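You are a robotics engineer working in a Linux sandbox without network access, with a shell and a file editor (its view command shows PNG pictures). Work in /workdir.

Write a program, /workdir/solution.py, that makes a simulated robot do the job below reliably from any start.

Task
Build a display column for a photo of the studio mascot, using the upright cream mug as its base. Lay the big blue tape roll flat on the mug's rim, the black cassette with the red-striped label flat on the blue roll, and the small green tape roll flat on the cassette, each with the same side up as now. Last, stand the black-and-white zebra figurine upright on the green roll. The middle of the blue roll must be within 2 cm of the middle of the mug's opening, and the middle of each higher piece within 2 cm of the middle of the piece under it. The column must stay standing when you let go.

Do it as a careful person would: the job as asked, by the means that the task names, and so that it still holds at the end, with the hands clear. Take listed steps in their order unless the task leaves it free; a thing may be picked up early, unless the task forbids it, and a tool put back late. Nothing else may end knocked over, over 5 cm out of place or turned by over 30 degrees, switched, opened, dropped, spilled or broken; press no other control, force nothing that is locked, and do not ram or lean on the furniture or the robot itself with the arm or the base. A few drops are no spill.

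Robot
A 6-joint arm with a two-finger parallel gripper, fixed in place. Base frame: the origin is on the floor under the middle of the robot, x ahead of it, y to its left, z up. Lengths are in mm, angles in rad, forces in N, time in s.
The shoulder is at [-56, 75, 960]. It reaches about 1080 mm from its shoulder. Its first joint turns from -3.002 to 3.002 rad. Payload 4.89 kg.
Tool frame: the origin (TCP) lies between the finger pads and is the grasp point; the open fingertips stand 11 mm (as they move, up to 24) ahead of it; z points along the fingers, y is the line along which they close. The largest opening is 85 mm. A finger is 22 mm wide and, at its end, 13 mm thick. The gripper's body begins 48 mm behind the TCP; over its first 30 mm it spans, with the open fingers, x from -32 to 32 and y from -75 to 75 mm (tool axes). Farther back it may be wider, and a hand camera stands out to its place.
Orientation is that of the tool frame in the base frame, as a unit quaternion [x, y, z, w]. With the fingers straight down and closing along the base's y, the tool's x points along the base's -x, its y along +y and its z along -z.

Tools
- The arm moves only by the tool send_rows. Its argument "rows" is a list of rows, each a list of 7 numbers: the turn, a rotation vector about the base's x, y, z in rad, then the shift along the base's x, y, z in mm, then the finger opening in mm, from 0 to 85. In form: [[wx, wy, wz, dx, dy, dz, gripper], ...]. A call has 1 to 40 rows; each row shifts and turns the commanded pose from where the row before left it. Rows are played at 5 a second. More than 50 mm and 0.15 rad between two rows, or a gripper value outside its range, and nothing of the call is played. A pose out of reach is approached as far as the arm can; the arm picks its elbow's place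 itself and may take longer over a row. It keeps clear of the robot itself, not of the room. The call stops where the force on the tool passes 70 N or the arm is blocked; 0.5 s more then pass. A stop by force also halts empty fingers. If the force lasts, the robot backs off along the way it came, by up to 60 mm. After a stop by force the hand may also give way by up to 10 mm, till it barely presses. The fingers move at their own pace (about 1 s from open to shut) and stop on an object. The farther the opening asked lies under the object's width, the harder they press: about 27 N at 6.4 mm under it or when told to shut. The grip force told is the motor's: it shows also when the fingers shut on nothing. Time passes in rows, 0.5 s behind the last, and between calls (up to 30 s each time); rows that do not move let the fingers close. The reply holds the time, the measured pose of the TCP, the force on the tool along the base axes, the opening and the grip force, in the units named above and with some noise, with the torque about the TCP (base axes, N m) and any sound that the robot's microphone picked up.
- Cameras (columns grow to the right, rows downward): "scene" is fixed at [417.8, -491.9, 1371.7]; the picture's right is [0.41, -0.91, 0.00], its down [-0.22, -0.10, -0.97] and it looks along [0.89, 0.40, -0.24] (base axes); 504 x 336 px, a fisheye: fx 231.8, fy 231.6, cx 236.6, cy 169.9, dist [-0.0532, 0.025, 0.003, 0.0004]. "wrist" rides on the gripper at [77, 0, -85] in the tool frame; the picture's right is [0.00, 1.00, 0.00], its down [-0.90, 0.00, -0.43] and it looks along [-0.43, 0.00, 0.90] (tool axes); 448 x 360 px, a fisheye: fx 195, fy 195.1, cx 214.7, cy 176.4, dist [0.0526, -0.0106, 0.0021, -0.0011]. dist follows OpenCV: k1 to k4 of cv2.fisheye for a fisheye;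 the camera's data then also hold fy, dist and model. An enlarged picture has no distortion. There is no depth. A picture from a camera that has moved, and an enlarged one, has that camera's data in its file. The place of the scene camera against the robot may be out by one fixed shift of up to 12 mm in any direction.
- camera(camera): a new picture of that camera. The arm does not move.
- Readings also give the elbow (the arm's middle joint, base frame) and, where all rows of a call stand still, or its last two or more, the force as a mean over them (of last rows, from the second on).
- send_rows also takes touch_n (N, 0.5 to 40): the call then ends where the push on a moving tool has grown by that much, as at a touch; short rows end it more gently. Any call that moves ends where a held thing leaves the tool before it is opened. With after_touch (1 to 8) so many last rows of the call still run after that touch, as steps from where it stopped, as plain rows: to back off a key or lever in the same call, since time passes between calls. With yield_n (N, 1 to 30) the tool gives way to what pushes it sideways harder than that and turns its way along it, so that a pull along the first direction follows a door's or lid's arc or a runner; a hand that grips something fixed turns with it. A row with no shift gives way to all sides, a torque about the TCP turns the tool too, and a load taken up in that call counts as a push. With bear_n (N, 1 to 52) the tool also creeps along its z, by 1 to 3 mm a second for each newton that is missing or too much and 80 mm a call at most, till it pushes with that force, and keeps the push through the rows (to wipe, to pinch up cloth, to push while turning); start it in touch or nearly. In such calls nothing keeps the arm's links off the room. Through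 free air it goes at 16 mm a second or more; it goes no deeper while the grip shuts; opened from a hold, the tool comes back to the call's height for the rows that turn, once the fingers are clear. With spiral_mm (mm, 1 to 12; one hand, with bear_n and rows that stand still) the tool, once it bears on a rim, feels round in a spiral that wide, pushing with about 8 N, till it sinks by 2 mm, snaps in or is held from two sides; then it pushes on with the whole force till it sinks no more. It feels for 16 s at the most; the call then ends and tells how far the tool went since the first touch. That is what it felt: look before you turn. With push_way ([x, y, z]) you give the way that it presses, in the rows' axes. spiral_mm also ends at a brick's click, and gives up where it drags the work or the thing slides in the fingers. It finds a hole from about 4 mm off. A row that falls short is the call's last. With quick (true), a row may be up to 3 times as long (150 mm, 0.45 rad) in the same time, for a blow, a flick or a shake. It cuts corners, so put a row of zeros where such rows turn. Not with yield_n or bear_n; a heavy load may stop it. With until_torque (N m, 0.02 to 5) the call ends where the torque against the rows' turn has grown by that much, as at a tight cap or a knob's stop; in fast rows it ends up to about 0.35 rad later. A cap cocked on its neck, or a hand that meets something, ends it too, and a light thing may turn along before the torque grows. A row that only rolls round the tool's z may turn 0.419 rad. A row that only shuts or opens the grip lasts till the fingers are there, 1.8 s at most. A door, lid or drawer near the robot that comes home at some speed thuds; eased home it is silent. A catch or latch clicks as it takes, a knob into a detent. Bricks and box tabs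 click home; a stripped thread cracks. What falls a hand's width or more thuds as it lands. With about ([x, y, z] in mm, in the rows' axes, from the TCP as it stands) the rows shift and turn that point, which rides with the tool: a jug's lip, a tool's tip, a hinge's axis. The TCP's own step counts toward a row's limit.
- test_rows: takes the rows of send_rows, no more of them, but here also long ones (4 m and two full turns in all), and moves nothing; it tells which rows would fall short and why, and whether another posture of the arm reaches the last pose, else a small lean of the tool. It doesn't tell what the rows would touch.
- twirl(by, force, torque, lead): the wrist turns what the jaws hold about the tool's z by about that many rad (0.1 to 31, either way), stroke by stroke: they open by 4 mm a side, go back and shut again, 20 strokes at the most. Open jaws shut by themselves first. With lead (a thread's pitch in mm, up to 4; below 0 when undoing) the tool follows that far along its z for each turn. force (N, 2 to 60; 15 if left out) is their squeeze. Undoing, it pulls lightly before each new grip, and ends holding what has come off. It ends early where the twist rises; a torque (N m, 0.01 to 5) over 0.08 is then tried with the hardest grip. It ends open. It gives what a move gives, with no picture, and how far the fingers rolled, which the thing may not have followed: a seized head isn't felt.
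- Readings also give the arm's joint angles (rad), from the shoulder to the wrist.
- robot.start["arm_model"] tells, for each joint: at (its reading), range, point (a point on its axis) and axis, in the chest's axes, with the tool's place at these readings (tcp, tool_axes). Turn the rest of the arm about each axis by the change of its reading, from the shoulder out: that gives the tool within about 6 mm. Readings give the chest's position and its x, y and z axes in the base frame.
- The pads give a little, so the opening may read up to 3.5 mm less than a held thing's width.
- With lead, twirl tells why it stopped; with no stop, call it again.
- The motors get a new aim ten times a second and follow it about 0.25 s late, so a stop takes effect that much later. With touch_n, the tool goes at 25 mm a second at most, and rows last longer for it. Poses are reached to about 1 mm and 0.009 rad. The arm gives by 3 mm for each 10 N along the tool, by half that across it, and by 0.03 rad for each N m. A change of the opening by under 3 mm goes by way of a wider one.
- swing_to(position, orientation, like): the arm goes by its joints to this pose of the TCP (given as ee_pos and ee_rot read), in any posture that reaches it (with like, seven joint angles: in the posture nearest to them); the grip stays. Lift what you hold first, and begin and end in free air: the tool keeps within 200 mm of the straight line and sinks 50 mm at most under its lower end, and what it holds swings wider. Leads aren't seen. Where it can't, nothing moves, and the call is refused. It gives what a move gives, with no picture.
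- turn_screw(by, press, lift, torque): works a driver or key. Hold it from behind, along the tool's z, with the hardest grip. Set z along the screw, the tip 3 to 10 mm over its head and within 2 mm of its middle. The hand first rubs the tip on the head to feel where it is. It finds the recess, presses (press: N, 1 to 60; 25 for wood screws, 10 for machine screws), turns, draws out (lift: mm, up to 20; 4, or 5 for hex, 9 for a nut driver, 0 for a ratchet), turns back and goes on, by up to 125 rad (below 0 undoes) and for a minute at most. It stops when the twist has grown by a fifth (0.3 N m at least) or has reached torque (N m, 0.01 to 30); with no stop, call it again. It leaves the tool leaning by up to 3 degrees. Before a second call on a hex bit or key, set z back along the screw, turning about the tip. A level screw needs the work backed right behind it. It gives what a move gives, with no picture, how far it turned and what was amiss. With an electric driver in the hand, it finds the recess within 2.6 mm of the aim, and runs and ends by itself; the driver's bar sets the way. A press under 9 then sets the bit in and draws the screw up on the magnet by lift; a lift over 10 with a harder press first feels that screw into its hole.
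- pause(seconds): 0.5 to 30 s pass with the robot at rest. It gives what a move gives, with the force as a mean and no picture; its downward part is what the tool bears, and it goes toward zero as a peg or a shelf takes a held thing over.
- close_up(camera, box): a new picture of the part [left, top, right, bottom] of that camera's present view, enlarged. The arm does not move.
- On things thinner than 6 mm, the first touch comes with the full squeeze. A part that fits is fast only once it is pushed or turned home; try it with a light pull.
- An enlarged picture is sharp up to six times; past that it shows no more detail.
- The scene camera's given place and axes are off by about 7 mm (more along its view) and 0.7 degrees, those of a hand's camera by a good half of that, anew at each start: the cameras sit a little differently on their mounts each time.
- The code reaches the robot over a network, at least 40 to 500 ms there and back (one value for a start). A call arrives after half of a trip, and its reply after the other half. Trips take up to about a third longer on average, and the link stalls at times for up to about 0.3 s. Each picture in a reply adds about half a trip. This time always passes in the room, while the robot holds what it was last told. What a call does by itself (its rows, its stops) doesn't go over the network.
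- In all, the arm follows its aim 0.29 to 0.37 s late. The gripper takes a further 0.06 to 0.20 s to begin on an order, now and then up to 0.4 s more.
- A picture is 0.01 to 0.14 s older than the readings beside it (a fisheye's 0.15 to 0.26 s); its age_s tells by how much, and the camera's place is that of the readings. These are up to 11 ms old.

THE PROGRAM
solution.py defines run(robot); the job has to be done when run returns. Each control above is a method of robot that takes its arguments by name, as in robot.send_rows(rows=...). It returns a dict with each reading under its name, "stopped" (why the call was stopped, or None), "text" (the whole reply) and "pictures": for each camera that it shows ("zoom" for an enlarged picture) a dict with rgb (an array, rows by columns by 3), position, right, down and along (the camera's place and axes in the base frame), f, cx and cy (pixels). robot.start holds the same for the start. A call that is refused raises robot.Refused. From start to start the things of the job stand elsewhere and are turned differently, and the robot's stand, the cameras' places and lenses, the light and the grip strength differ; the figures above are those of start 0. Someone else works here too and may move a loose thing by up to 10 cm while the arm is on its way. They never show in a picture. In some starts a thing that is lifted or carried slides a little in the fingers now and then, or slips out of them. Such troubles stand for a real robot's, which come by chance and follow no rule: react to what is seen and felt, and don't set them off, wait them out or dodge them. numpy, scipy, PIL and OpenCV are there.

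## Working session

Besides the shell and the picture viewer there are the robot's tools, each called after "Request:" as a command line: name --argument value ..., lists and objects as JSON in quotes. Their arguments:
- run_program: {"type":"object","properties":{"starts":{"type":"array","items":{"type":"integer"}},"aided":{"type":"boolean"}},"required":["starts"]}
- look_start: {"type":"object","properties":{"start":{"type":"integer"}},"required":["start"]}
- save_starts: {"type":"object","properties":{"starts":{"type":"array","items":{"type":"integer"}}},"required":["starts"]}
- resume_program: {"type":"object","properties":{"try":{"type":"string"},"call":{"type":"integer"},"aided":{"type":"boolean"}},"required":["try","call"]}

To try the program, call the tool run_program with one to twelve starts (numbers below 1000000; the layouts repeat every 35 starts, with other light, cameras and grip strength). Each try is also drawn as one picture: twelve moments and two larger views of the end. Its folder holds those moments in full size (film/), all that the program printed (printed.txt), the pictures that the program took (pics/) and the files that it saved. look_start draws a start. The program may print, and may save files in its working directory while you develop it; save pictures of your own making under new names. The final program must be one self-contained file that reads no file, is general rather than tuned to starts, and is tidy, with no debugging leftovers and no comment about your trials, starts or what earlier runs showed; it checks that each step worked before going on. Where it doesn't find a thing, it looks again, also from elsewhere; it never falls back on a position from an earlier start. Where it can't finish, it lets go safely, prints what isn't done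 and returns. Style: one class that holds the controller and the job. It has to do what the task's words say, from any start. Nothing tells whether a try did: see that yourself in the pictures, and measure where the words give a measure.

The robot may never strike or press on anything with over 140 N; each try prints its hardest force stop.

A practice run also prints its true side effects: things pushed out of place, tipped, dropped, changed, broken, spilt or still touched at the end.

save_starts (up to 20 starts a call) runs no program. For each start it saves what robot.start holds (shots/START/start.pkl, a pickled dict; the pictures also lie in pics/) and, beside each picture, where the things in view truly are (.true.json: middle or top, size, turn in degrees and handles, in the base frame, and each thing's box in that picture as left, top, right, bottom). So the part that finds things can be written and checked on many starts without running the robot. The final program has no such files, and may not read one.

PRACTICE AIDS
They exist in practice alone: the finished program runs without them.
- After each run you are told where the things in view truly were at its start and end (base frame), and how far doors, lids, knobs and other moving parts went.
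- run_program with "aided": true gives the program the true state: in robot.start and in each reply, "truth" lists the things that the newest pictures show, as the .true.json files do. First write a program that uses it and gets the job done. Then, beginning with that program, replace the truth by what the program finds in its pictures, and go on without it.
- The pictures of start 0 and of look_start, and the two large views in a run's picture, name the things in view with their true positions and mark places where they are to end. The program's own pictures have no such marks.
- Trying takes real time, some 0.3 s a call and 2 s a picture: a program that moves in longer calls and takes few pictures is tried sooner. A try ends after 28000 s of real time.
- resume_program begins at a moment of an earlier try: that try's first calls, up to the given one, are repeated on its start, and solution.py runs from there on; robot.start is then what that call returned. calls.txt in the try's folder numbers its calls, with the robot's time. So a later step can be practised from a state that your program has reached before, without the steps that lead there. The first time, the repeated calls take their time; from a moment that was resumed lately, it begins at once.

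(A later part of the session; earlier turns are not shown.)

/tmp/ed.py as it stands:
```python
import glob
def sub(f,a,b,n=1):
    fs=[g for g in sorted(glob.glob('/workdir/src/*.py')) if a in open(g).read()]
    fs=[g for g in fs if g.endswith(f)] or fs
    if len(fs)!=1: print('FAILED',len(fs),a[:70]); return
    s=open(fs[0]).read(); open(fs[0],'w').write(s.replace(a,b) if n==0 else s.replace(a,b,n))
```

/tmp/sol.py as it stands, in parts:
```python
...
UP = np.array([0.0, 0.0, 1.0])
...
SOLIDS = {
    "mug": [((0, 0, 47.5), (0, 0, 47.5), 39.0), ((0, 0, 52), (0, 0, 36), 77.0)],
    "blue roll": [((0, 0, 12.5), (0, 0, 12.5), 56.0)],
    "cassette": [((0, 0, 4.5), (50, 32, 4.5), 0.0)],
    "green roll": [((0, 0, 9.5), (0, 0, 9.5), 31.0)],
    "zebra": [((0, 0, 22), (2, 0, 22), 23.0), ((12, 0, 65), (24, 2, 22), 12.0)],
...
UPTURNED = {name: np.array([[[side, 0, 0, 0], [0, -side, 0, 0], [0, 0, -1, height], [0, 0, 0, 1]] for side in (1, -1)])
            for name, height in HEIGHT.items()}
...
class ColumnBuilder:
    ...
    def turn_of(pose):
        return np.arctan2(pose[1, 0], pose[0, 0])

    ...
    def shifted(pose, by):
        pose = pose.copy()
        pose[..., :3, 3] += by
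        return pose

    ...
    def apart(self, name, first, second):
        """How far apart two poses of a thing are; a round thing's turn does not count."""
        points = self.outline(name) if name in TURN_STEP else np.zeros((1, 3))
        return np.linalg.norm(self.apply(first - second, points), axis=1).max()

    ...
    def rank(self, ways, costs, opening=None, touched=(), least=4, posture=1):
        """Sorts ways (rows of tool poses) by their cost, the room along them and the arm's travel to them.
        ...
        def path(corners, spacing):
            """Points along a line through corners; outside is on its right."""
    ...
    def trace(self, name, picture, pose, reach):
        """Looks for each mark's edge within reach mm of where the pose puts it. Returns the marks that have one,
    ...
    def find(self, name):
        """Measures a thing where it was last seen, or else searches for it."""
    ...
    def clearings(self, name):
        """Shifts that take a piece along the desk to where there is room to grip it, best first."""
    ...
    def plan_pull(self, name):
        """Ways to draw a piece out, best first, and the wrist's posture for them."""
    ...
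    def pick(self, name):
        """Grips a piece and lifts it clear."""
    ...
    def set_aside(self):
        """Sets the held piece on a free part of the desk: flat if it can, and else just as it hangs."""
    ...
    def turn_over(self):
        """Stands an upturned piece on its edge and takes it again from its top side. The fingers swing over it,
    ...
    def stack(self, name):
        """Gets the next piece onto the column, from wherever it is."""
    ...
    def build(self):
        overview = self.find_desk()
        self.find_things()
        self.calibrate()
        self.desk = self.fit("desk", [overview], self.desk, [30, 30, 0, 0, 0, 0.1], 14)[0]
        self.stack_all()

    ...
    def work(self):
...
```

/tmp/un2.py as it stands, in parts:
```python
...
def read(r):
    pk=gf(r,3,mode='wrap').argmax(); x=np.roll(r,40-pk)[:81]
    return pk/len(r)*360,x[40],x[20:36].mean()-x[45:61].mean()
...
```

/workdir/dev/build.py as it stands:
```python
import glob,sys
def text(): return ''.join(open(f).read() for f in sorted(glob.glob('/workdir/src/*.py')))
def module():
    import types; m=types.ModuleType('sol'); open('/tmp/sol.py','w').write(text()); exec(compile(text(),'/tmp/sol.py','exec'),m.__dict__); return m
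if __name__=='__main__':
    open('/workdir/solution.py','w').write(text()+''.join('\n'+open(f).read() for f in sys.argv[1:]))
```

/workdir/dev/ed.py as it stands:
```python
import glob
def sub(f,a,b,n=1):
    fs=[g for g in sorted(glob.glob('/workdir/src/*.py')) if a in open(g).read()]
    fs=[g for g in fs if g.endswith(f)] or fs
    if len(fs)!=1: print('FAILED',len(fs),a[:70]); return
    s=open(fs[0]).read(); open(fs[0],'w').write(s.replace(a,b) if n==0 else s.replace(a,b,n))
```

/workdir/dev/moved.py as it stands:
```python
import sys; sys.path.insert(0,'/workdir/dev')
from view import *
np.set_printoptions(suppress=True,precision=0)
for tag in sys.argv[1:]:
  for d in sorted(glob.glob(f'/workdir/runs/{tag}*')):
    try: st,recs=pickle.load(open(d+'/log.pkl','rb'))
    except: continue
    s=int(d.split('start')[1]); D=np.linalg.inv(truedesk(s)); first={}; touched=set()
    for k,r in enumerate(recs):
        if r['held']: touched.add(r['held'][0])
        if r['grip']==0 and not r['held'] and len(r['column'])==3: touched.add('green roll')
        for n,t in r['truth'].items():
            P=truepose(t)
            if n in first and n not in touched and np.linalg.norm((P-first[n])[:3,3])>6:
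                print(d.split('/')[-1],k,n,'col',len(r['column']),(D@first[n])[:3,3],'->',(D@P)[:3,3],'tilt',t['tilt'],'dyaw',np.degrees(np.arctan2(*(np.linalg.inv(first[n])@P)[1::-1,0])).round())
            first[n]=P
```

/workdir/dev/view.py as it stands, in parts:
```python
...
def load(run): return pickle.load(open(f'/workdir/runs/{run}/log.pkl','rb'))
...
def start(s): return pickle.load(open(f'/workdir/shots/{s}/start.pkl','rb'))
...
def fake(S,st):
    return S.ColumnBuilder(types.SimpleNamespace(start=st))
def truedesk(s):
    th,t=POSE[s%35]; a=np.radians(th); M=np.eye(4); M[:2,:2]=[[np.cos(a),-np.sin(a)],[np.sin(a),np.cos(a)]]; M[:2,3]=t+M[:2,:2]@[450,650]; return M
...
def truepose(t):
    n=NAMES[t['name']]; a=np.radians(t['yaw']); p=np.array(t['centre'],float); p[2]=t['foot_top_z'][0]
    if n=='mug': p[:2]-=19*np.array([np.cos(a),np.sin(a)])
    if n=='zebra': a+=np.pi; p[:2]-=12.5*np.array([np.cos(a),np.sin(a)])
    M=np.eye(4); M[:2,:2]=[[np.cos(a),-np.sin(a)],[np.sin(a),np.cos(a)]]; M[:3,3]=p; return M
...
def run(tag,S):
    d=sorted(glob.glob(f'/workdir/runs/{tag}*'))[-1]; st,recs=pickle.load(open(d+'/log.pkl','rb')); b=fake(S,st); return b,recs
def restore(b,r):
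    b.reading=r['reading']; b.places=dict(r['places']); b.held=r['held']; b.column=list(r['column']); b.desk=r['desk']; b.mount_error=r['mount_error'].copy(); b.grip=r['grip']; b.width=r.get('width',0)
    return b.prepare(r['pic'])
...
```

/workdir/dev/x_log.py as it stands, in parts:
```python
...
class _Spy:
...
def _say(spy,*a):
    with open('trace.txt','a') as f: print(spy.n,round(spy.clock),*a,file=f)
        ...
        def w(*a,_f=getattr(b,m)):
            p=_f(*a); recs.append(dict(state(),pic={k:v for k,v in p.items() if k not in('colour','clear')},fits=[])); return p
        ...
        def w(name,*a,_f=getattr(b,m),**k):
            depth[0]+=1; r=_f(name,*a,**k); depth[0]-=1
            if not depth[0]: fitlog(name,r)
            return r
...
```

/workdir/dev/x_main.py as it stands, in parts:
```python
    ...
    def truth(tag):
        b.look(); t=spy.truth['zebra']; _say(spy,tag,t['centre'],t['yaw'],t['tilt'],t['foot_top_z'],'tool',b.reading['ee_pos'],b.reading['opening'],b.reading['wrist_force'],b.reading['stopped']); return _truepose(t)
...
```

View /workdir/runs/037_start47/film.png

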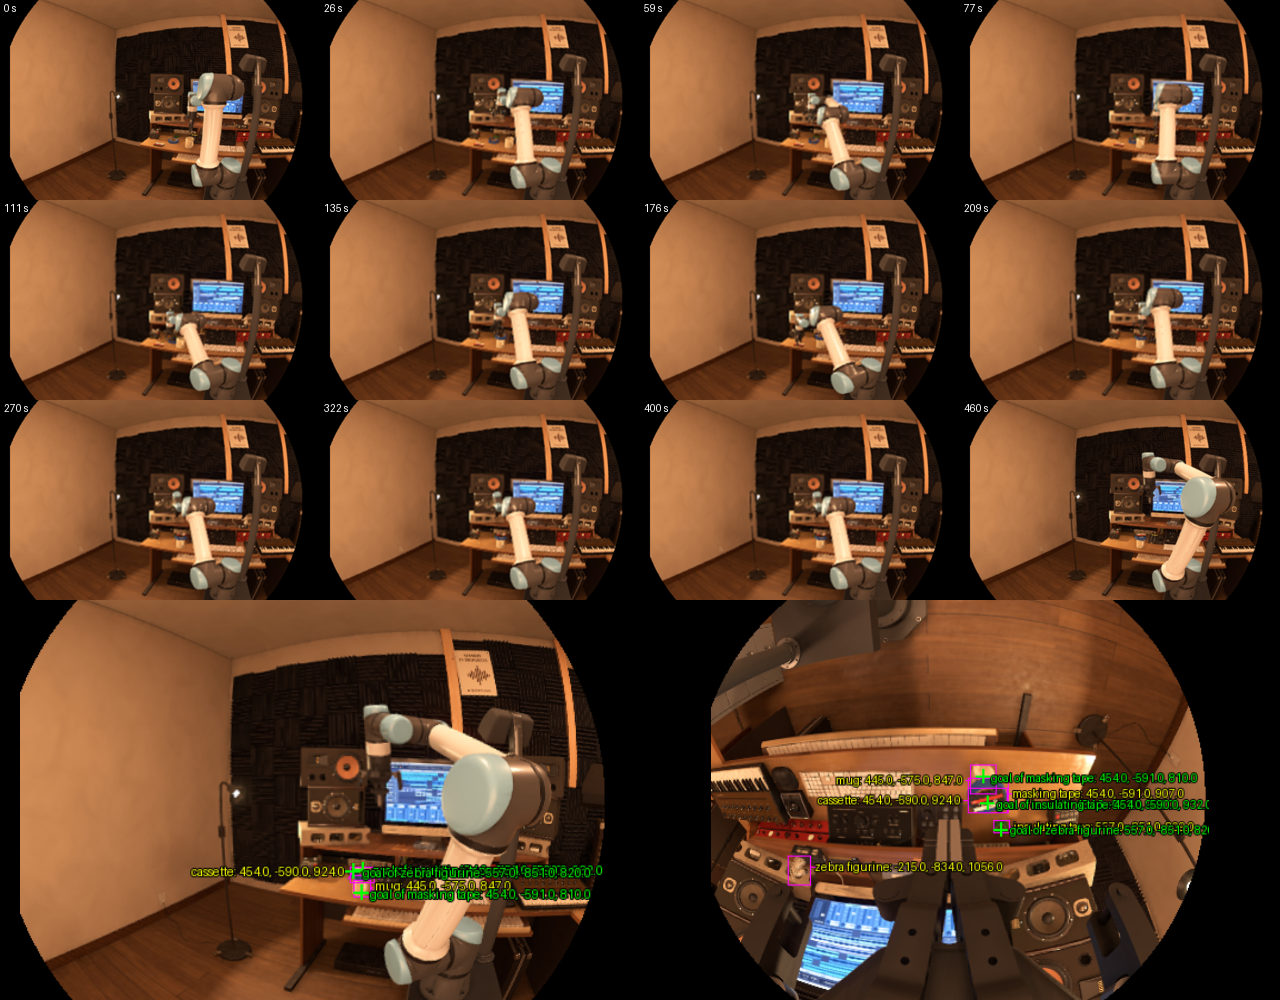

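```bash
cd /workdir/dev; sed -n 60,90p view.py; cat > /tmp/p1.py <<'E'
import sys,time; sys.path.insert(0,'/workdir/dev')
from view import *; import build
S=build.module(); np.set_printoptions(suppress=True,precision=1,linewidth=160)
b,recs=run('037_start47',S); restore(b,recs[36]); b.grip=0; b.reading['opening']=0
I=np.linalg.inv(b.desk); print({n:(I@p)[:3,3] for n,p in b.places.items()},(I@[*b.base,1]))
keep=dict(b.places)
def t(label):
    t0=time.time(); w,p=b.plan_pull('green roll'); print(label,len(w),p,round(time.time()-t0,1),[ (np.degrees(np.arccos(-x[3][2,2])).round(),np.degrees(np.arctan2(*(I@x[3])[1::-1,2])).round()) for x in w[:3]])
t('asis')
b.places.pop('cassette'); b.places.pop('blue roll'); t('bare mug')
b.places=dict(keep); s=S.SOLIDS['mug']; S.SOLIDS['mug']=s[:1]; t('no handle')
b.places.pop('cassette'); b.places.pop('blue roll'); t('bare mug no handle')
b.places.pop('mug'); t('nothing')
E
python3 /tmp/p1.py
```

```text
    T={}
    for c in('scene','wrist'):
        for t in json.load(open(f'/workdir/shots/{s}/pics/000_{c}.true.json'))['things']:
            if t['name'] in NAMES: T[NAMES[t['name']]]=truepose(t)
    return T
def draw(b,name,pic,pose,reach=3,im=None,k=1):
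    im=cv2.resize(pic['rgb'][...,::-1].copy(),None,fx=k,fy=k,interpolation=cv2.INTER_CUBIC) if im is None else im
    m=b.marks[name][b.showing(b.marks[name],pic,pose)]
    P=lambda u:tuple(int(round(x)) for x in (np.clip(u,-999,3000)+.5)*k-.5)
    for u in b.project(pic,b.apply(pose,m[:,0])): cv2.circle(im,P(u),1,(0,0,255),-1)
    if reach:
        for u in b.lens(pic,b.trace(name,pic,pose,reach)[1]): cv2.circle(im,P(u),1,(0,255,0),-1)
    return im
import glob
def run(tag,S):
    d=sorted(glob.glob(f'/workdir/runs/{tag}*'))[-1]; st,recs=pickle.load(open(d+'/log.pkl','rb')); b=fake(S,st); return b,recs
def restore(b,r):
    b.reading=r['reading']; b.places=dict(r['places']); b.held=r['held']; b.column=list(r['column']); b.desk=r['desk']; b.mount_error=r['mount_error'].copy(); b.grip=r['grip']; b.width=r.get('width',0)
    return b.prepare(r['pic'])
def rect2(b,p,pose,z,R,s=5,grid=10):
    e=b.eye(p); c=dict(p,position=e[:3,3],right=e[:3,0],down=e[:3,1],along=e[:3,2])
    return rect(c,b.apply(pose,[0,0,z]),pose[:3,0],-pose[:3,1],(-R[0],R[0]),(-R[1],R[1]),s=s,grid=grid)
{'green roll': array([ 352.9, -292.3,  800. ]), 'mug': array([  92.1, -393.3,  800. ]), 'blue roll': array([  91.9, -393. ,  895. ]), 'cassette': array([  91.2, -393.3,  920. ])} [-501.8 -782.5  959.9    1. ]
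asis 0 1 3.3 []
bare mug 0 1 2.9 []
no handle 0 1 2.6 []
bare mug no handle 1 -1 2.1 [(np.float64(60.0), np.float64(15.0))]
nothing 10 1 1.9 [(np.float64(60.0), np.float64(-15.0)), (np.float64(60.0), np.float64(-15.0)), (np.float64(60.0), np.float64(-15.0))]
```

```bash
cd /workdir/dev; cat > /tmp/p2.py <<'E'
import sys,time; sys.path.insert(0,'/workdir/dev')
from view import *; import build
S=build.module(); np.set_printoptions(suppress=True,precision=1,linewidth=160)
b,recs=run('037_start47',S); restore(b,recs[36]); b.grip=0; b.reading['opening']=0
I=np.linalg.inv(b.desk); UP=S.UP; name='green roll'; self=b
print((b.clearings(name)[:32:4]@b.desk[:3,:3]))
def desc(h): return [int(np.degrees(np.arccos(-h[2,2]))),int(np.degrees(np.arctan2(*(I@h)[1::-1,2]))),int(np.degrees(np.arcsin(h[2,0])))]
def test(label):
    hooks, costs = self.hooks(name)
    back = -hooks[:, :3, 2]
    back[back[:, 2] < 0.9] *= [1.2, 1.2, 0.15]
    entries = np.stack([self.shifted(hooks, far * back + 8 * UP) for far in (60, 30, 3)] + [hooks], 1)
    for post in (1,-1):
      for least in (4,1):
        n=self.rank(entries, costs, 0, (name, "desk"), least, post)[0]; m=self.rank(entries[:,3:], costs, 0, (name, "desk"), least, post)[0]
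        print(label,post,least,len(hooks),len(m),len(n),[desc(h) for h in hooks[m[:8]]])
test('asis')
b.places.pop('cassette'); b.places.pop('blue roll'); b.places.pop('mug'); test('nothing')
E
python3 /tmp/p2.py
```

```text
[[-162.9   52.3    0. ]
 [-182.9   72.3    0. ]
 [-222.9   92.3    0. ]
 [-142.9   72.3    0. ]
 [-242.9  112.3    0. ]
 [-222.9  112.3    0. ]
 [-262.9  132.3    0. ]
 [-282.9  112.3    0. ]]
asis 1 4 6528 0 0 []
asis 1 1 6528 0 0 []
asis -1 4 6528 21 0 [[64, 44, 39], [64, 44, 20], [64, 44, 20], [64, 44, -20], [68, 44, 40], [68, 44, 20], [59, 44, 19], [59, 44, 0]]
asis -1 1 6528 25 2 [[64, 44, 39], [64, 44, 20], [64, 44, 20], [64, 44, -20], [68, 44, 40], [68, 44, 20], [59, 44, 19], [59, 44, 0]]
nothing 1 4 6528 99 65 [[56, -15, -18], [56, -15, -35], [56, -15, -18], [56, -15, -35], [56, -15, 18], [59, -15, -37], [59, -15, -37], [59, -15, -19]]
nothing 1 1 6528 126 89 [[56, -15, -18], [56, -15, -35], [56, -15, -18], [56, -15, -35], [56, -15, 18], [59, -15, -37], [59, -15, -37], [59, -15, -19]]
nothing -1 4 6528 65 39 [[64, 29, 39], [64, 44, 39], [68, 29, 40], [68, 14, 40], [64, 14, 39], [59, 29, 19], [59, 29, -19], [64, 29, 20]]
nothing -1 1 6528 78 50 [[64, 29, 39], [64, 44, 39], [68, 29, 40], [68, 14, 40], [64, 14, 39], [59, 29, 19], [59, 29, -19], [64, 29, 20]]
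```

```bash
cd /workdir/dev; cat > /tmp/p3.py <<'E'
import sys,time; sys.path.insert(0,'/workdir/dev')
from view import *; import build
S=build.module(); np.set_printoptions(suppress=True,precision=0,linewidth=160)
rows=[]
for s in range(35):
    b=fake(S,start(s)); D=truedesk(s); I=np.linalg.inv(D); z=D@[328,-1077,1013+30,1]; p=(I@[*b.base,1])[:3]
    rows.append((np.linalg.norm(z[:3]-b.base),s,p,np.degrees(b.turn_of(D))))
for r in sorted(rows,key=lambda r:r[0])[22:]: print(round(r[0]),'L',r[1],'shoulder in desk frame',r[2],round(r[3]))
E
python3 /tmp/p3.py; python3 - <<'E'
import json,glob
for f in sorted(glob.glob('/workdir/shots/*/pics/*.true.json')):
    for t in json.load(open(f))['things']:
        if t['name'] in('direct box',): print(f,t); raise SystemExit
E
```

```text
928 L 33 shoulder in desk frame [-358. -458.  960.] -45
1060 L 25 shoulder in desk frame [-551. -490.  960.] -90
1060 L 17 shoulder in desk frame [-551. -489.  960.] -90
1084 L 27 shoulder in desk frame [-509. -393.  960.] 45
1098 L 19 shoulder in desk frame [-491. -350.  960.] 0
1106 L 21 shoulder in desk frame [-341. -200.  960.] 0
1144 L 8 shoulder in desk frame [-558. -358.  960.] -45
1177 L 2 shoulder in desk frame [-391. -149.  960.] 0
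1270 L 1 shoulder in desk frame [-340.    0.  960.] 0
1271 L 13 shoulder in desk frame [-341.    0.  960.] 0
1290 L 6 shoulder in desk frame [-458.  -57.  960.] -45
1310 L 29 shoulder in desk frame [-240.  100.  960.] 0
1371 L 22 shoulder in desk frame [-459.   42.  960.] -45
```

```bash
cd /workdir/dev; cat > x_flip.py <<'E'
def _main(spy,b):
    def stack_all(_f=b.stack_all):
        for name in (['blue roll'] if int(spy.start['pictures']['wrist']['rgb'].sum())%2 or ONLY else ['green roll']):
            b.find(name); b.places[name]=b.places[name]@UPTURNED[name][0]
            for k in range(3):
                try: b.pick(name); b.turn_over(); b.set_aside(); break
                except InterruptedError as e: print('setup',e); b.find(name)
            b.find(name); b.fallen.add(name); print('setup done',name,spy.truth[name]['tilt'],spy.n); _say(spy,'!! SETUP DONE')
        _f()
    b.stack_all=stack_all
    b.work()
ONLY=True
E
python3 build.py x_log.py x_flip.py
```

```text
(no output)
```

Request:
run_program --starts '[66,68]' --aided true

```text
start 66: the program ran to its end; ended at 618 s after 272 calls; force stops 0; side effects: none; picture: runs/038_start66/film.png
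truly, at the start (base frame, mm): masking tape middle [651.0, -105.0, 812.0], turned 45.0 degrees; mug middle [589.0, -219.0, 847.0], turned -49.0 degrees; cassette middle [745.0, 64.0, 804.0], turned -135.0 degrees; insulating tape middle [911.0, -82.0, 809.0], turned -15.0 degrees; zebra figurine middle [367.0, -742.0, 1056.0], turned -157.0 degrees
truly, at the end (base frame, mm): masking tape middle [577.0, -204.0, 907.0], turned 17.0 degrees; mug middle [589.0, -219.0, 847.0], turned -49.0 degrees; cassette middle [577.0, -204.0, 924.0], turned -170.0 degrees; insulating tape middle [578.0, -204.0, 938.0], turned -66.0 degrees; zebra figurine middle [582.0, -196.0, 991.0], turned -110.0 degrees
truly, parts that move: recorder record button slides from 0 (shut) to 2 (open) mm: -0 at the start, -0 to -0 on the way, -0 at the end; recorder play button slides from 0 (shut) to 2 (open) mm: -0 at the start, -0 to -0 on the way, -0 at the end; recorder check button slides from 0 (shut) to 2 (open) mm: -0 at the start, -0 to -0 on the way, -0 at the end; recorder new button slides from 0 (shut) to 2 (open) mm: -0 at the start, -0 to -0 on the way, -0 at the end; interface level dial turns from 0 (shut) to 270 (open) degrees: 130 at the start, 130 to 130 on the way, 130 at the end; interface link button slides from 0 (shut) to 2 (open) mm: -0 at the start, -0 to -0 on the way, -0 at the end; interface cut button slides from 0 (shut) to 2 (open) mm: -0 at the start, -0 to -0 on the way, -0 at the end; interface 48v button slides from 0 (shut) to 2 (open) mm: -0 at the start, -0 to -0 on the way, -0 at the end
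setup done blue roll 180 74
Trying again: the mug has been moved.
The column stands.

start 68: the program ran to its end; ended at 483 s after 236 calls; force stops 0; side effects: none; picture: runs/038_start68/film.png
truly, at the start (base frame, mm): masking tape middle [460.0, -233.0, 812.0], turned -135.0 degrees; mug middle [357.0, -324.0, 847.0], turned 53.0 degrees; cassette middle [593.0, -123.0, 804.0], turned -135.0 degrees; insulating tape middle [713.0, -283.0, 809.0], turned 54.0 degrees; zebra figurine middle [119.0, -918.0, 1056.0], turned -157.0 degrees
truly, at the end (base frame, mm): masking tape middle [346.0, -337.0, 907.0], turned -165.0 degrees; mug middle [357.0, -324.0, 847.0], turned 53.0 degrees; cassette middle [346.0, -338.0, 924.0], turned 170.0 degrees; insulating tape middle [347.0, -339.0, 938.0], turned 3.0 degrees; zebra figurine middle [354.0, -343.0, 991.0], turned 160.0 degrees
truly, parts that move: interface level dial turns from 0 (shut) to 270 (open) degrees: 130 at the start, 130 to 130 on the way, 130 at the end; piano c 2 key turns from 0 (shut) to 3 (open) degrees: -0 at the start, -0 to -0 on the way, -0 at the end; piano d 2 key turns from 0 (shut) to 3 (open) degrees: -0 at the start, -0 to -0 on the way, -0 at the end; piano e 2 key turns from 0 (shut) to 3 (open) degrees: -0 at the start, -0 to -0 on the way, -0 at the end; interface link button slides from 0 (shut) to 2 (open) mm: -0 at the start, -0 to -0 on the way, -0 at the end; interface cut button slides from 0 (shut) to 2 (open) mm: -0 at the start, -0 to -0 on the way, -0 at the end; interface 48v button slides from 0 (shut) to 2 (open) mm: -0 at the start, -0 to -0 on the way, -0 at the end; interface mute button slides from 0 (shut) to 2 (open) mm: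 -0 at the start, -0 to -0 on the way, -0 at the end
setup the mug has been moved
setup the mug has been moved
setup the mug has been moved
setup done blue roll 0 56
The column stands.
```

```bash
cd /workdir/dev; grep -E 'side|turn_over|SETUP|!!|NOT|pick|set_aside' ../runs/038_start66/trace.txt | cut -c1-110; grep -E 'blue roll [01]' ../runs/038_start66/trace.txt | tail -2; grep -E 'side |NOT' ../runs/038_start68/trace.txt | cut -c1-110;  python3 moved.py 038 | cut -c1-150
```

```text
19 62 pick blue roll
32 88 turn_over
45 117 pick blue roll
59 147 set_aside
74 178 !! SETUP DONE
76 181 read_side blue roll
78 184  side blue roll -0.31 true tilt 180
80 190  side blue roll 0.0 true tilt 180
82 195  side blue roll -0.35 true tilt 180
86 206 read_side blue roll
88 209  side blue roll -0.35 true tilt 180
90 215  side blue roll -0.35 true tilt 180
90 215 pick blue roll
98 232 read_side blue roll
100 235  side blue roll -0.35 true tilt 180
102 241  side blue roll -0.35 true tilt 180
106 253 read_side blue roll
108 256  side blue roll -0.35 true tilt 180
110 262  side blue roll -0.35 true tilt 180
110 262 pick blue roll
124 290 turn_over
134 313 pick blue roll
150 349 carry_beside
167 381 read_side blue roll
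169 384  side blue roll 0.35 true tilt 0
171 390  side blue roll 0.35 true tilt 0
173 395 pick cassette
186 426 carry_beside
206 464 pick green roll
220 500 carry_beside
242 542 pick zebra
255 580 carry_beside
171 390  side blue roll 0.35 true tilt 0
191 436   #69 blue roll 1.0 24 err [0.9, -0.5, 0.0] tilt 0.0/0
58 131 read_side blue roll
60 134  side blue roll 0.0 true tilt 0
62 139  side blue roll 0.35 true tilt 0
64 144  side blue roll 0.0 true tilt 0
66 148  side blue roll 0.28 true tilt 0
70 156 read_side blue roll
72 158  side blue roll 0.0 true tilt 0
74 164  side blue roll 0.35 true tilt 0
76 169  side blue roll 0.3 true tilt 0
95 202  NOT stayed
100 208  NOT stayed
113 228 read_side blue roll
115 230  side blue roll 0.0 true tilt 0
117 235  side blue roll 0.0 true tilt 0
119 240  side blue roll 0.35 true tilt 0
121 244  side blue roll 0.27 true tilt 0
038_start68 8 blue roll col 1 [  90. -340.  800.] -> [  76. -289.  800.] tilt 0 dyaw -0.0
```

```bash
cd /workdir/dev; awk '$1>=82 && $1<=106' ../runs/038_start66/trace.txt | cut -c1-110; awk '$1>=88 && $1<=104' ../runs/038_start68/trace.txt | cut -c1-110
```

```text
82 195   #30 blue roll 1.0 88 err [0.1, -0.3, -25.0] tilt 0.0/180
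82 195  side blue roll -0.35 true tilt 180
82 195 check_column
82 195 locate mug
84 200   #31 mug 0.98 55 err [1.1, -0.8, 0.0] tilt 0.0/0
84 200 stack blue roll
84 200 locate blue roll
86 206   #32 blue roll 0.98 86 err [0.3, -0.7, 0.0] tilt 180.0/180
86 206 read_side blue roll
88 209   #33 blue roll 0.98 86 err [-0.0, -0.5, 0.0] tilt 180.0/180
88 209  side blue roll -0.35 true tilt 180
90 215   #34 blue roll 1.0 88 err [-0.2, -0.5, 0.0] tilt 180.0/180
90 215  side blue roll -0.35 true tilt 180
90 215 pick blue roll
94 224   #36 blue roll 1.0 79 err [0.1, -0.8, 0.0] tilt 180.0/180
95 224   #37 mug 0.6 39 err [-4.7, -16.2, 0.0] tilt 0.0/0
96 228 locate blue roll
98 232   #38 blue roll 1.0 88 err [-0.1, -0.4, 0.0] tilt 180.0/180
98 232 read_side blue roll
100 235   #39 blue roll 1.0 88 err [-0.0, -0.4, 0.0] tilt 180.0/180
100 235  side blue roll -0.35 true tilt 180
102 241   #40 blue roll 1.0 88 err [0.2, -0.5, 0.0] tilt 180.0/180
102 241  side blue roll -0.35 true tilt 180
102 241 check_column
102 241 locate mug
104 246   #41 mug 0.98 55 err [0.6, -0.6, 0.0] tilt 0.0/0
104 246 stack blue roll
104 246 locate blue roll
106 253   #42 blue roll 0.99 87 err [-0.2, -0.8, 0.0] tilt 180.0/180
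106 253 read_side blue roll
90 195   #47 blue roll 0.95 54 err [0.1, -0.1, -0.4] tilt 0.4/0
90 195  held 19.5 tilt 0.3 [-0.7, 0.0, 2.3, 2.3, 1.6, 1.6]
90 195 put
90 195 carry_beside
92 198   #48 blue roll 0.98 56 err [-0.1, -0.3, -0.4] tilt 0.4/0
92 198 hover
94 202 column_stayed
95 202   #49 mug 0.62 8 err [-0.3, -0.1, 0.0] tilt 0.0/0
95 202  NOT stayed
95 202 check_column
95 202 locate mug
97 205   #50 mug 1.0 56 err [1.1, 1.8, 0.0] tilt 0.0/0
98 205   #51 blue roll 0.97 56 err [-0.3, 0.1, 0.9] tilt 0.8/1
98 205 hover
99 208 column_stayed
100 208   #52 mug 0.57 8 err [-0.4, -0.5, 0.0] tilt 0.0/0
100 208  NOT stayed
101 208   #53 blue roll 0.95 54 err [0.4, 0.4, -0.0] tilt 0.3/0
101 208 lower
```

```bash
cd /workdir/dev; python3 - <<'E'
from ed import sub
sub('','''self.apart("mug", self.places["mug"], seen) > 12''','''self.apart("mug", self.places["mug"], seen) > 22''')
E
cat > x_flip.py <<'E'
def _main(spy,b):
    def stack(name,_f=b.stack):
        if name=='green roll' and name not in b.fallen:
            b.find(name); b.places[name]=b.places[name]@UPTURNED[name][0]
            for k in range(3):
                try: b.pick(name); b.turn_over(); b.set_aside(); break
                except InterruptedError as e: print('setup',e); b.find(name)
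            b.find(name); b.fallen.add(name); print('setup done',name,spy.truth[name]['tilt'],spy.n); _say(spy,'!! SETUP DONE')
        _f(name)
    b.stack=stack
    b.work()
E
python3 build.py x_log.py x_flip.py
```

```text
(no output)
```

Request:
run_program --starts '[60,62,65]' --aided true

```text
start 60: the program ran to its end; ended at 564 s after 256 calls; force stops 0; side effects: none; picture: runs/039_start60/film.png
truly, at the start (base frame, mm): masking tape middle [192.0, -626.0, 812.0], turned 69.0 degrees; mug middle [9.0, -627.0, 847.0], turned 10.0 degrees; cassette middle [389.0, -631.0, 804.0], turned 180.0 degrees; insulating tape middle [320.0, -911.0, 809.0], turned -172.0 degrees; zebra figurine middle [-515.0, -884.0, 1056.0], turned 158.0 degrees; jack adapter middle [483.0, -842.0, 1000.0], turned -148.0 degrees; jack adapter middle [463.0, -855.0, 1000.0], turned -155.0 degrees; recorder record button middle [442.0, -772.0, 875.0], slid to -0.0 (shut 0.0, open 2.0); jack adapter middle [450.0, -864.0, 1000.0], turned -150.0 degrees; recorder play button middle [460.0, -768.0, 875.0], slid to -0.0 (shut 0.0, open 2.0); recorder check button middle [478.0, -764.0, 875.0], slid to -0.0 (shut 0.0, open 2.0); recorder new button middle [496.0, -760.0, 875.0], slid to -0.0 (shut 0.0, open 2.0); pocket tuner middle [376.0, -911.0, 1013.0], turned -149.0 degrees; piano c 2 key middle [152.0, -592.0, 730.0], turned to -0.0 degrees (shut 0.0, open 3.0); portable recorder middle [483.0, -788.0, 848.0], turned -168.0 degrees; piano d 2 key middle [128.0, -593.0, 731.0], turned to -0.0 degrees (shut 0.0, open 3.0)
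truly, at the end (base frame, mm): masking tape middle [-10.0, -631.0, 907.0], turned 147.0 degrees; mug middle [9.0, -627.0, 847.0], turned 10.0 degrees; cassette middle [-11.0, -631.0, 924.0], turned 160.0 degrees; insulating tape middle [-11.0, -633.0, 938.0], turned -35.0 degrees; zebra figurine middle [-6.0, -638.0, 991.0], turned 129.0 degrees
truly, parts that move: recorder record button slides from 0 (shut) to 2 (open) mm: -0 at the start, -0 to -0 on the way, -0 at the end; recorder play button slides from 0 (shut) to 2 (open) mm: -0 at the start, -0 to -0 on the way, -0 at the end; recorder check button slides from 0 (shut) to 2 (open) mm: -0 at the start, -0 to -0 on the way, -0 at the end; recorder new button slides from 0 (shut) to 2 (open) mm: -0 at the start, -0 to -0 on the way, -0 at the end; piano c 2 key turns from 0 (shut) to 3 (open) degrees: -0 at the start, -0 to -0 on the way, -0 at the end; piano d 2 key turns from 0 (shut) to 3 (open) degrees: -0 at the start, -0 to -0 on the way, -0 at the end; interface level dial turns from 0 (shut) to 270 (open) degrees: 130 at the start, 130 to 130 on the way, 130 at the end; interface link button slides from 0 (shut) to 2 (open) mm: -0 at the start, -0 to -0 on the way, -0 at the end
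setup done green roll 180 153
The column stands.

start 62: the program ran to its end; ended at 544 s after 245 calls; force stops 0; side effects: none; picture: runs/039_start62/film.png
truly, at the start (base frame, mm): masking tape middle [460.0, 427.0, 812.0], turned 50.0 degrees; mug middle [555.0, 313.0, 847.0], turned 154.0 degrees; cassette middle [352.0, 604.0, 804.0], turned -45.0 degrees; insulating tape middle [691.0, 647.0, 809.0], turned -20.0 degrees; jack adapter middle [395.0, 796.0, 1000.0], turned -13.0 degrees; recorder new button middle [328.0, 747.0, 875.0], slid to -0.0 (shut 0.0, open 2.0); recorder check button middle [344.0, 737.0, 875.0], slid to -0.0 (shut 0.0, open 2.0); recorder power button middle [313.0, 757.0, 875.0], slid to -0.0 (shut 0.0, open 2.0); recorder play button middle [359.0, 726.0, 875.0], slid to -0.0 (shut 0.0, open 2.0); jack adapter middle [418.0, 791.0, 1000.0], turned -20.0 degrees; recorder record button middle [375.0, 716.0, 875.0], slid to -0.0 (shut 0.0, open 2.0); jack adapter middle [434.0, 788.0, 1000.0], turned -15.0 degrees; portable recorder middle [357.0, 757.0, 848.0], turned -33.0 degrees; concrete block middle [547.0, 857.0, 1018.0], turned -17.0 degrees
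truly, at the end (base frame, mm): masking tape middle [569.0, 305.0, 907.0], turned 26.0 degrees; mug middle [555.0, 313.0, 847.0], turned 154.0 degrees; cassette middle [569.0, 304.0, 924.0], turned -100.0 degrees; insulating tape middle [568.0, 302.0, 938.0], turned -2.0 degrees; zebra figurine middle [561.0, 306.0, 991.0], turned -22.0 degrees
truly, parts that move: recorder new button slides from 0 (shut) to 2 (open) mm: -0 at the start, -0 to -0 on the way, -0 at the end; recorder check button slides from 0 (shut) to 2 (open) mm: -0 at the start, -0 to -0 on the way, -0 at the end; recorder power button slides from 0 (shut) to 2 (open) mm: -0 at the start, -0 to -0 on the way, -0 at the end; recorder play button slides from 0 (shut) to 2 (open) mm: -0 at the start, -0 to -0 on the way, -0 at the end; recorder record button slides from 0 (shut) to 2 (open) mm: -0 at the start, -0 to -0 on the way, -0 at the end; interface link button slides from 0 (shut) to 2 (open) mm: -0 at the start, -0 to -0 on the way, -0 at the end; interface cut button slides from 0 (shut) to 2 (open) mm: -0 at the start, -0 to -0 on the way, -0 at the end; interface 48v button slides from 0 (shut) to 2 (open) mm: -0 at the start, -0 to -0 on the way, -0 at the end
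setup done green roll 180 155
The column stands.

start 65: the program ran to its end; ended at 566 s after 250 calls; force stops 0; side effects: none; picture: runs/039_start65/film.png
truly, at the start (base frame, mm): masking tape middle [614.0, 281.0, 812.0], turned 49.0 degrees; mug middle [655.0, 121.0, 847.0], turned -167.0 degrees; cassette middle [657.0, 449.0, 804.0], turned -90.0 degrees; insulating tape middle [915.0, 245.0, 809.0], turned 84.0 degrees; zebra figurine middle [884.0, -415.0, 1056.0], turned -112.0 degrees; piano c 2 key middle [592.0, 252.0, 730.0], turned to -0.0 degrees (shut 0.0, open 3.0); piano d 2 key middle [593.0, 228.0, 731.0], turned to -0.0 degrees (shut 0.0, open 3.0); piano e 2 key middle [592.0, 204.0, 730.0], turned to -0.0 degrees (shut 0.0, open 3.0); piano f 2 key middle [591.0, 181.0, 730.0], turned to -0.0 degrees (shut 0.0, open 3.0)
truly, at the end (base frame, mm): masking tape middle [672.0, 125.0, 907.0], turned 26.0 degrees; mug middle [655.0, 121.0, 847.0], turned -167.0 degrees; cassette middle [673.0, 123.0, 924.0], turned -130.0 degrees; insulating tape middle [673.0, 124.0, 938.0], turned -110.0 degrees; zebra figurine middle [669.0, 129.0, 991.0], turned -71.0 degrees
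truly, parts that move: piano c 2 key turns from 0 (shut) to 3 (open) degrees: -0 at the start, -0 to -0 on the way, -0 at the end; piano d 2 key turns from 0 (shut) to 3 (open) degrees: -0 at the start, -0 to -0 on the way, -0 at the end; piano e 2 key turns from 0 (shut) to 3 (open) degrees: -0 at the start, -0 to -0 on the way, -0 at the end; piano f 2 key turns from 0 (shut) to 3 (open) degrees: -0 at the start, -0 to -0 on the way, -0 at the end; interface level dial turns from 0 (shut) to 270 (open) degrees: 130 at the start, 130 to 130 on the way, 130 at the end; interface link button slides from 0 (shut) to 2 (open) mm: -0 at the start, -0 to -0 on the way, -0 at the end; interface cut button slides from 0 (shut) to 2 (open) mm: -0 at the start, -0 to -0 on the way, -0 at the end; interface 48v button slides from 0 (shut) to 2 (open) mm: -0 at the start, -0 to -0 on the way, -0 at the end
setup done green roll 180 154
The column stands.
```

```bash
cd /workdir/dev; cat > fin.py <<'E'
"""Final true state of aided dev runs: tilt of each piece and the offsets between the middles."""
import sys,glob,pickle,numpy as np
sys.path.insert(0,'/workdir/dev')
from view import *
for tag in sys.argv[1:]:
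  for d in sorted(glob.glob(f'/workdir/runs/{tag}*')):
    T=pickle.load(open(d+'/log.pkl','rb'))[1][-1]['truth']; O=['mug','blue roll','cassette','green roll','zebra']
    P=[truepose(T['mug'])[:2,3]]+[np.array(T[n]['centre'][:2]) for n in O[1:] if n in T]
    L=open(d+'/trace.txt').read()
    print(d.split('/')[-1],'tilts',[T[n]['tilt'] for n in O if n in T],'off',[round(float(np.linalg.norm(a-b)),1) for a,b in zip(P,P[1:])],'NOTstayed',L.count('NOT stayed'),'NOTOK',L.count('NOT OK'),'unseen',L.count('hold not seen'),'sides',' '.join(l.split()[-4]+'/'+l.split()[-1] for l in L.split('\n') if ' side ' in l))
E
python3 fin.py 037 038 039 | cut -c1-260
```

```text
037_start47 tilts [0, 0, 0, 0, 0] off [0.8, 1.0, 280.6, 772.2] NOTstayed 0 NOTOK 0 unseen 0 sides 
037_start49 tilts [0, 0, 0, 0, 0] off [1.1, 1.4, 1.0, 6.0] NOTstayed 0 NOTOK 0 unseen 0 sides 
037_start59 tilts [0, 0, 0, 0, 0] off [1.1, 1.0, 0.0, 6.1] NOTstayed 0 NOTOK 0 unseen 0 sides 
037_start61 tilts [0, 0, 0, 0, 0] off [0.7, 1.0, 1.0, 7.6] NOTstayed 0 NOTOK 0 unseen 0 sides 
037_start63 tilts [0, 0, 0, 0, 0] off [1.5, 1.4, 1.0, 7.6] NOTstayed 2 NOTOK 0 unseen 0 sides 
037_start67 tilts [0, 0, 0, 0, 0] off [0.2, 1.4, 1.0, 7.2] NOTstayed 0 NOTOK 0 unseen 0 sides 
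038_start66 tilts [0, 0, 0, 0, 0] off [0.8, 0.0, 1.0, 8.9] NOTstayed 0 NOTOK 0 unseen 0 sides -0.31/180 0.0/180 -0.35/180 -0.35/180 -0.35/180 -0.35/180 -0.35/180 -0.35/180 -0.35/180 0.35/0 0.35/0
038_start68 tilts [0, 0, 0, 0, 0] off [2.2, 1.0, 1.4, 8.1] NOTstayed 2 NOTOK 0 unseen 0 sides 0.0/0 0.35/0 0.0/0 0.28/0 0.0/0 0.35/0 0.3/0 0.0/0 0.0/0 0.35/0 0.27/0
039_start60 tilts [0, 0, 0, 0, 0] off [0.8, 1.0, 2.0, 7.1] NOTstayed 2 NOTOK 0 unseen 0 sides -0.04/180 -0.19/180 -0.1/180 -0.14/180 0.25/0 0.35/0
039_start62 tilts [0, 0, 0, 0, 0] off [3.1, 1.0, 2.2, 8.1] NOTstayed 2 NOTOK 0 unseen 0 sides -0.3/180 -0.15/180 0.35/0 0.34/0
039_start65 tilts [0, 0, 0, 0, 0] off [1.5, 2.2, 1.0, 6.4] NOTstayed 2 NOTOK 0 unseen 0 sides -0.35/180 -0.35/180 0.35/0 0.28/0
```

```bash
cd /workdir/dev; python3 build.py x_log.py
```

```text
(no output)
```

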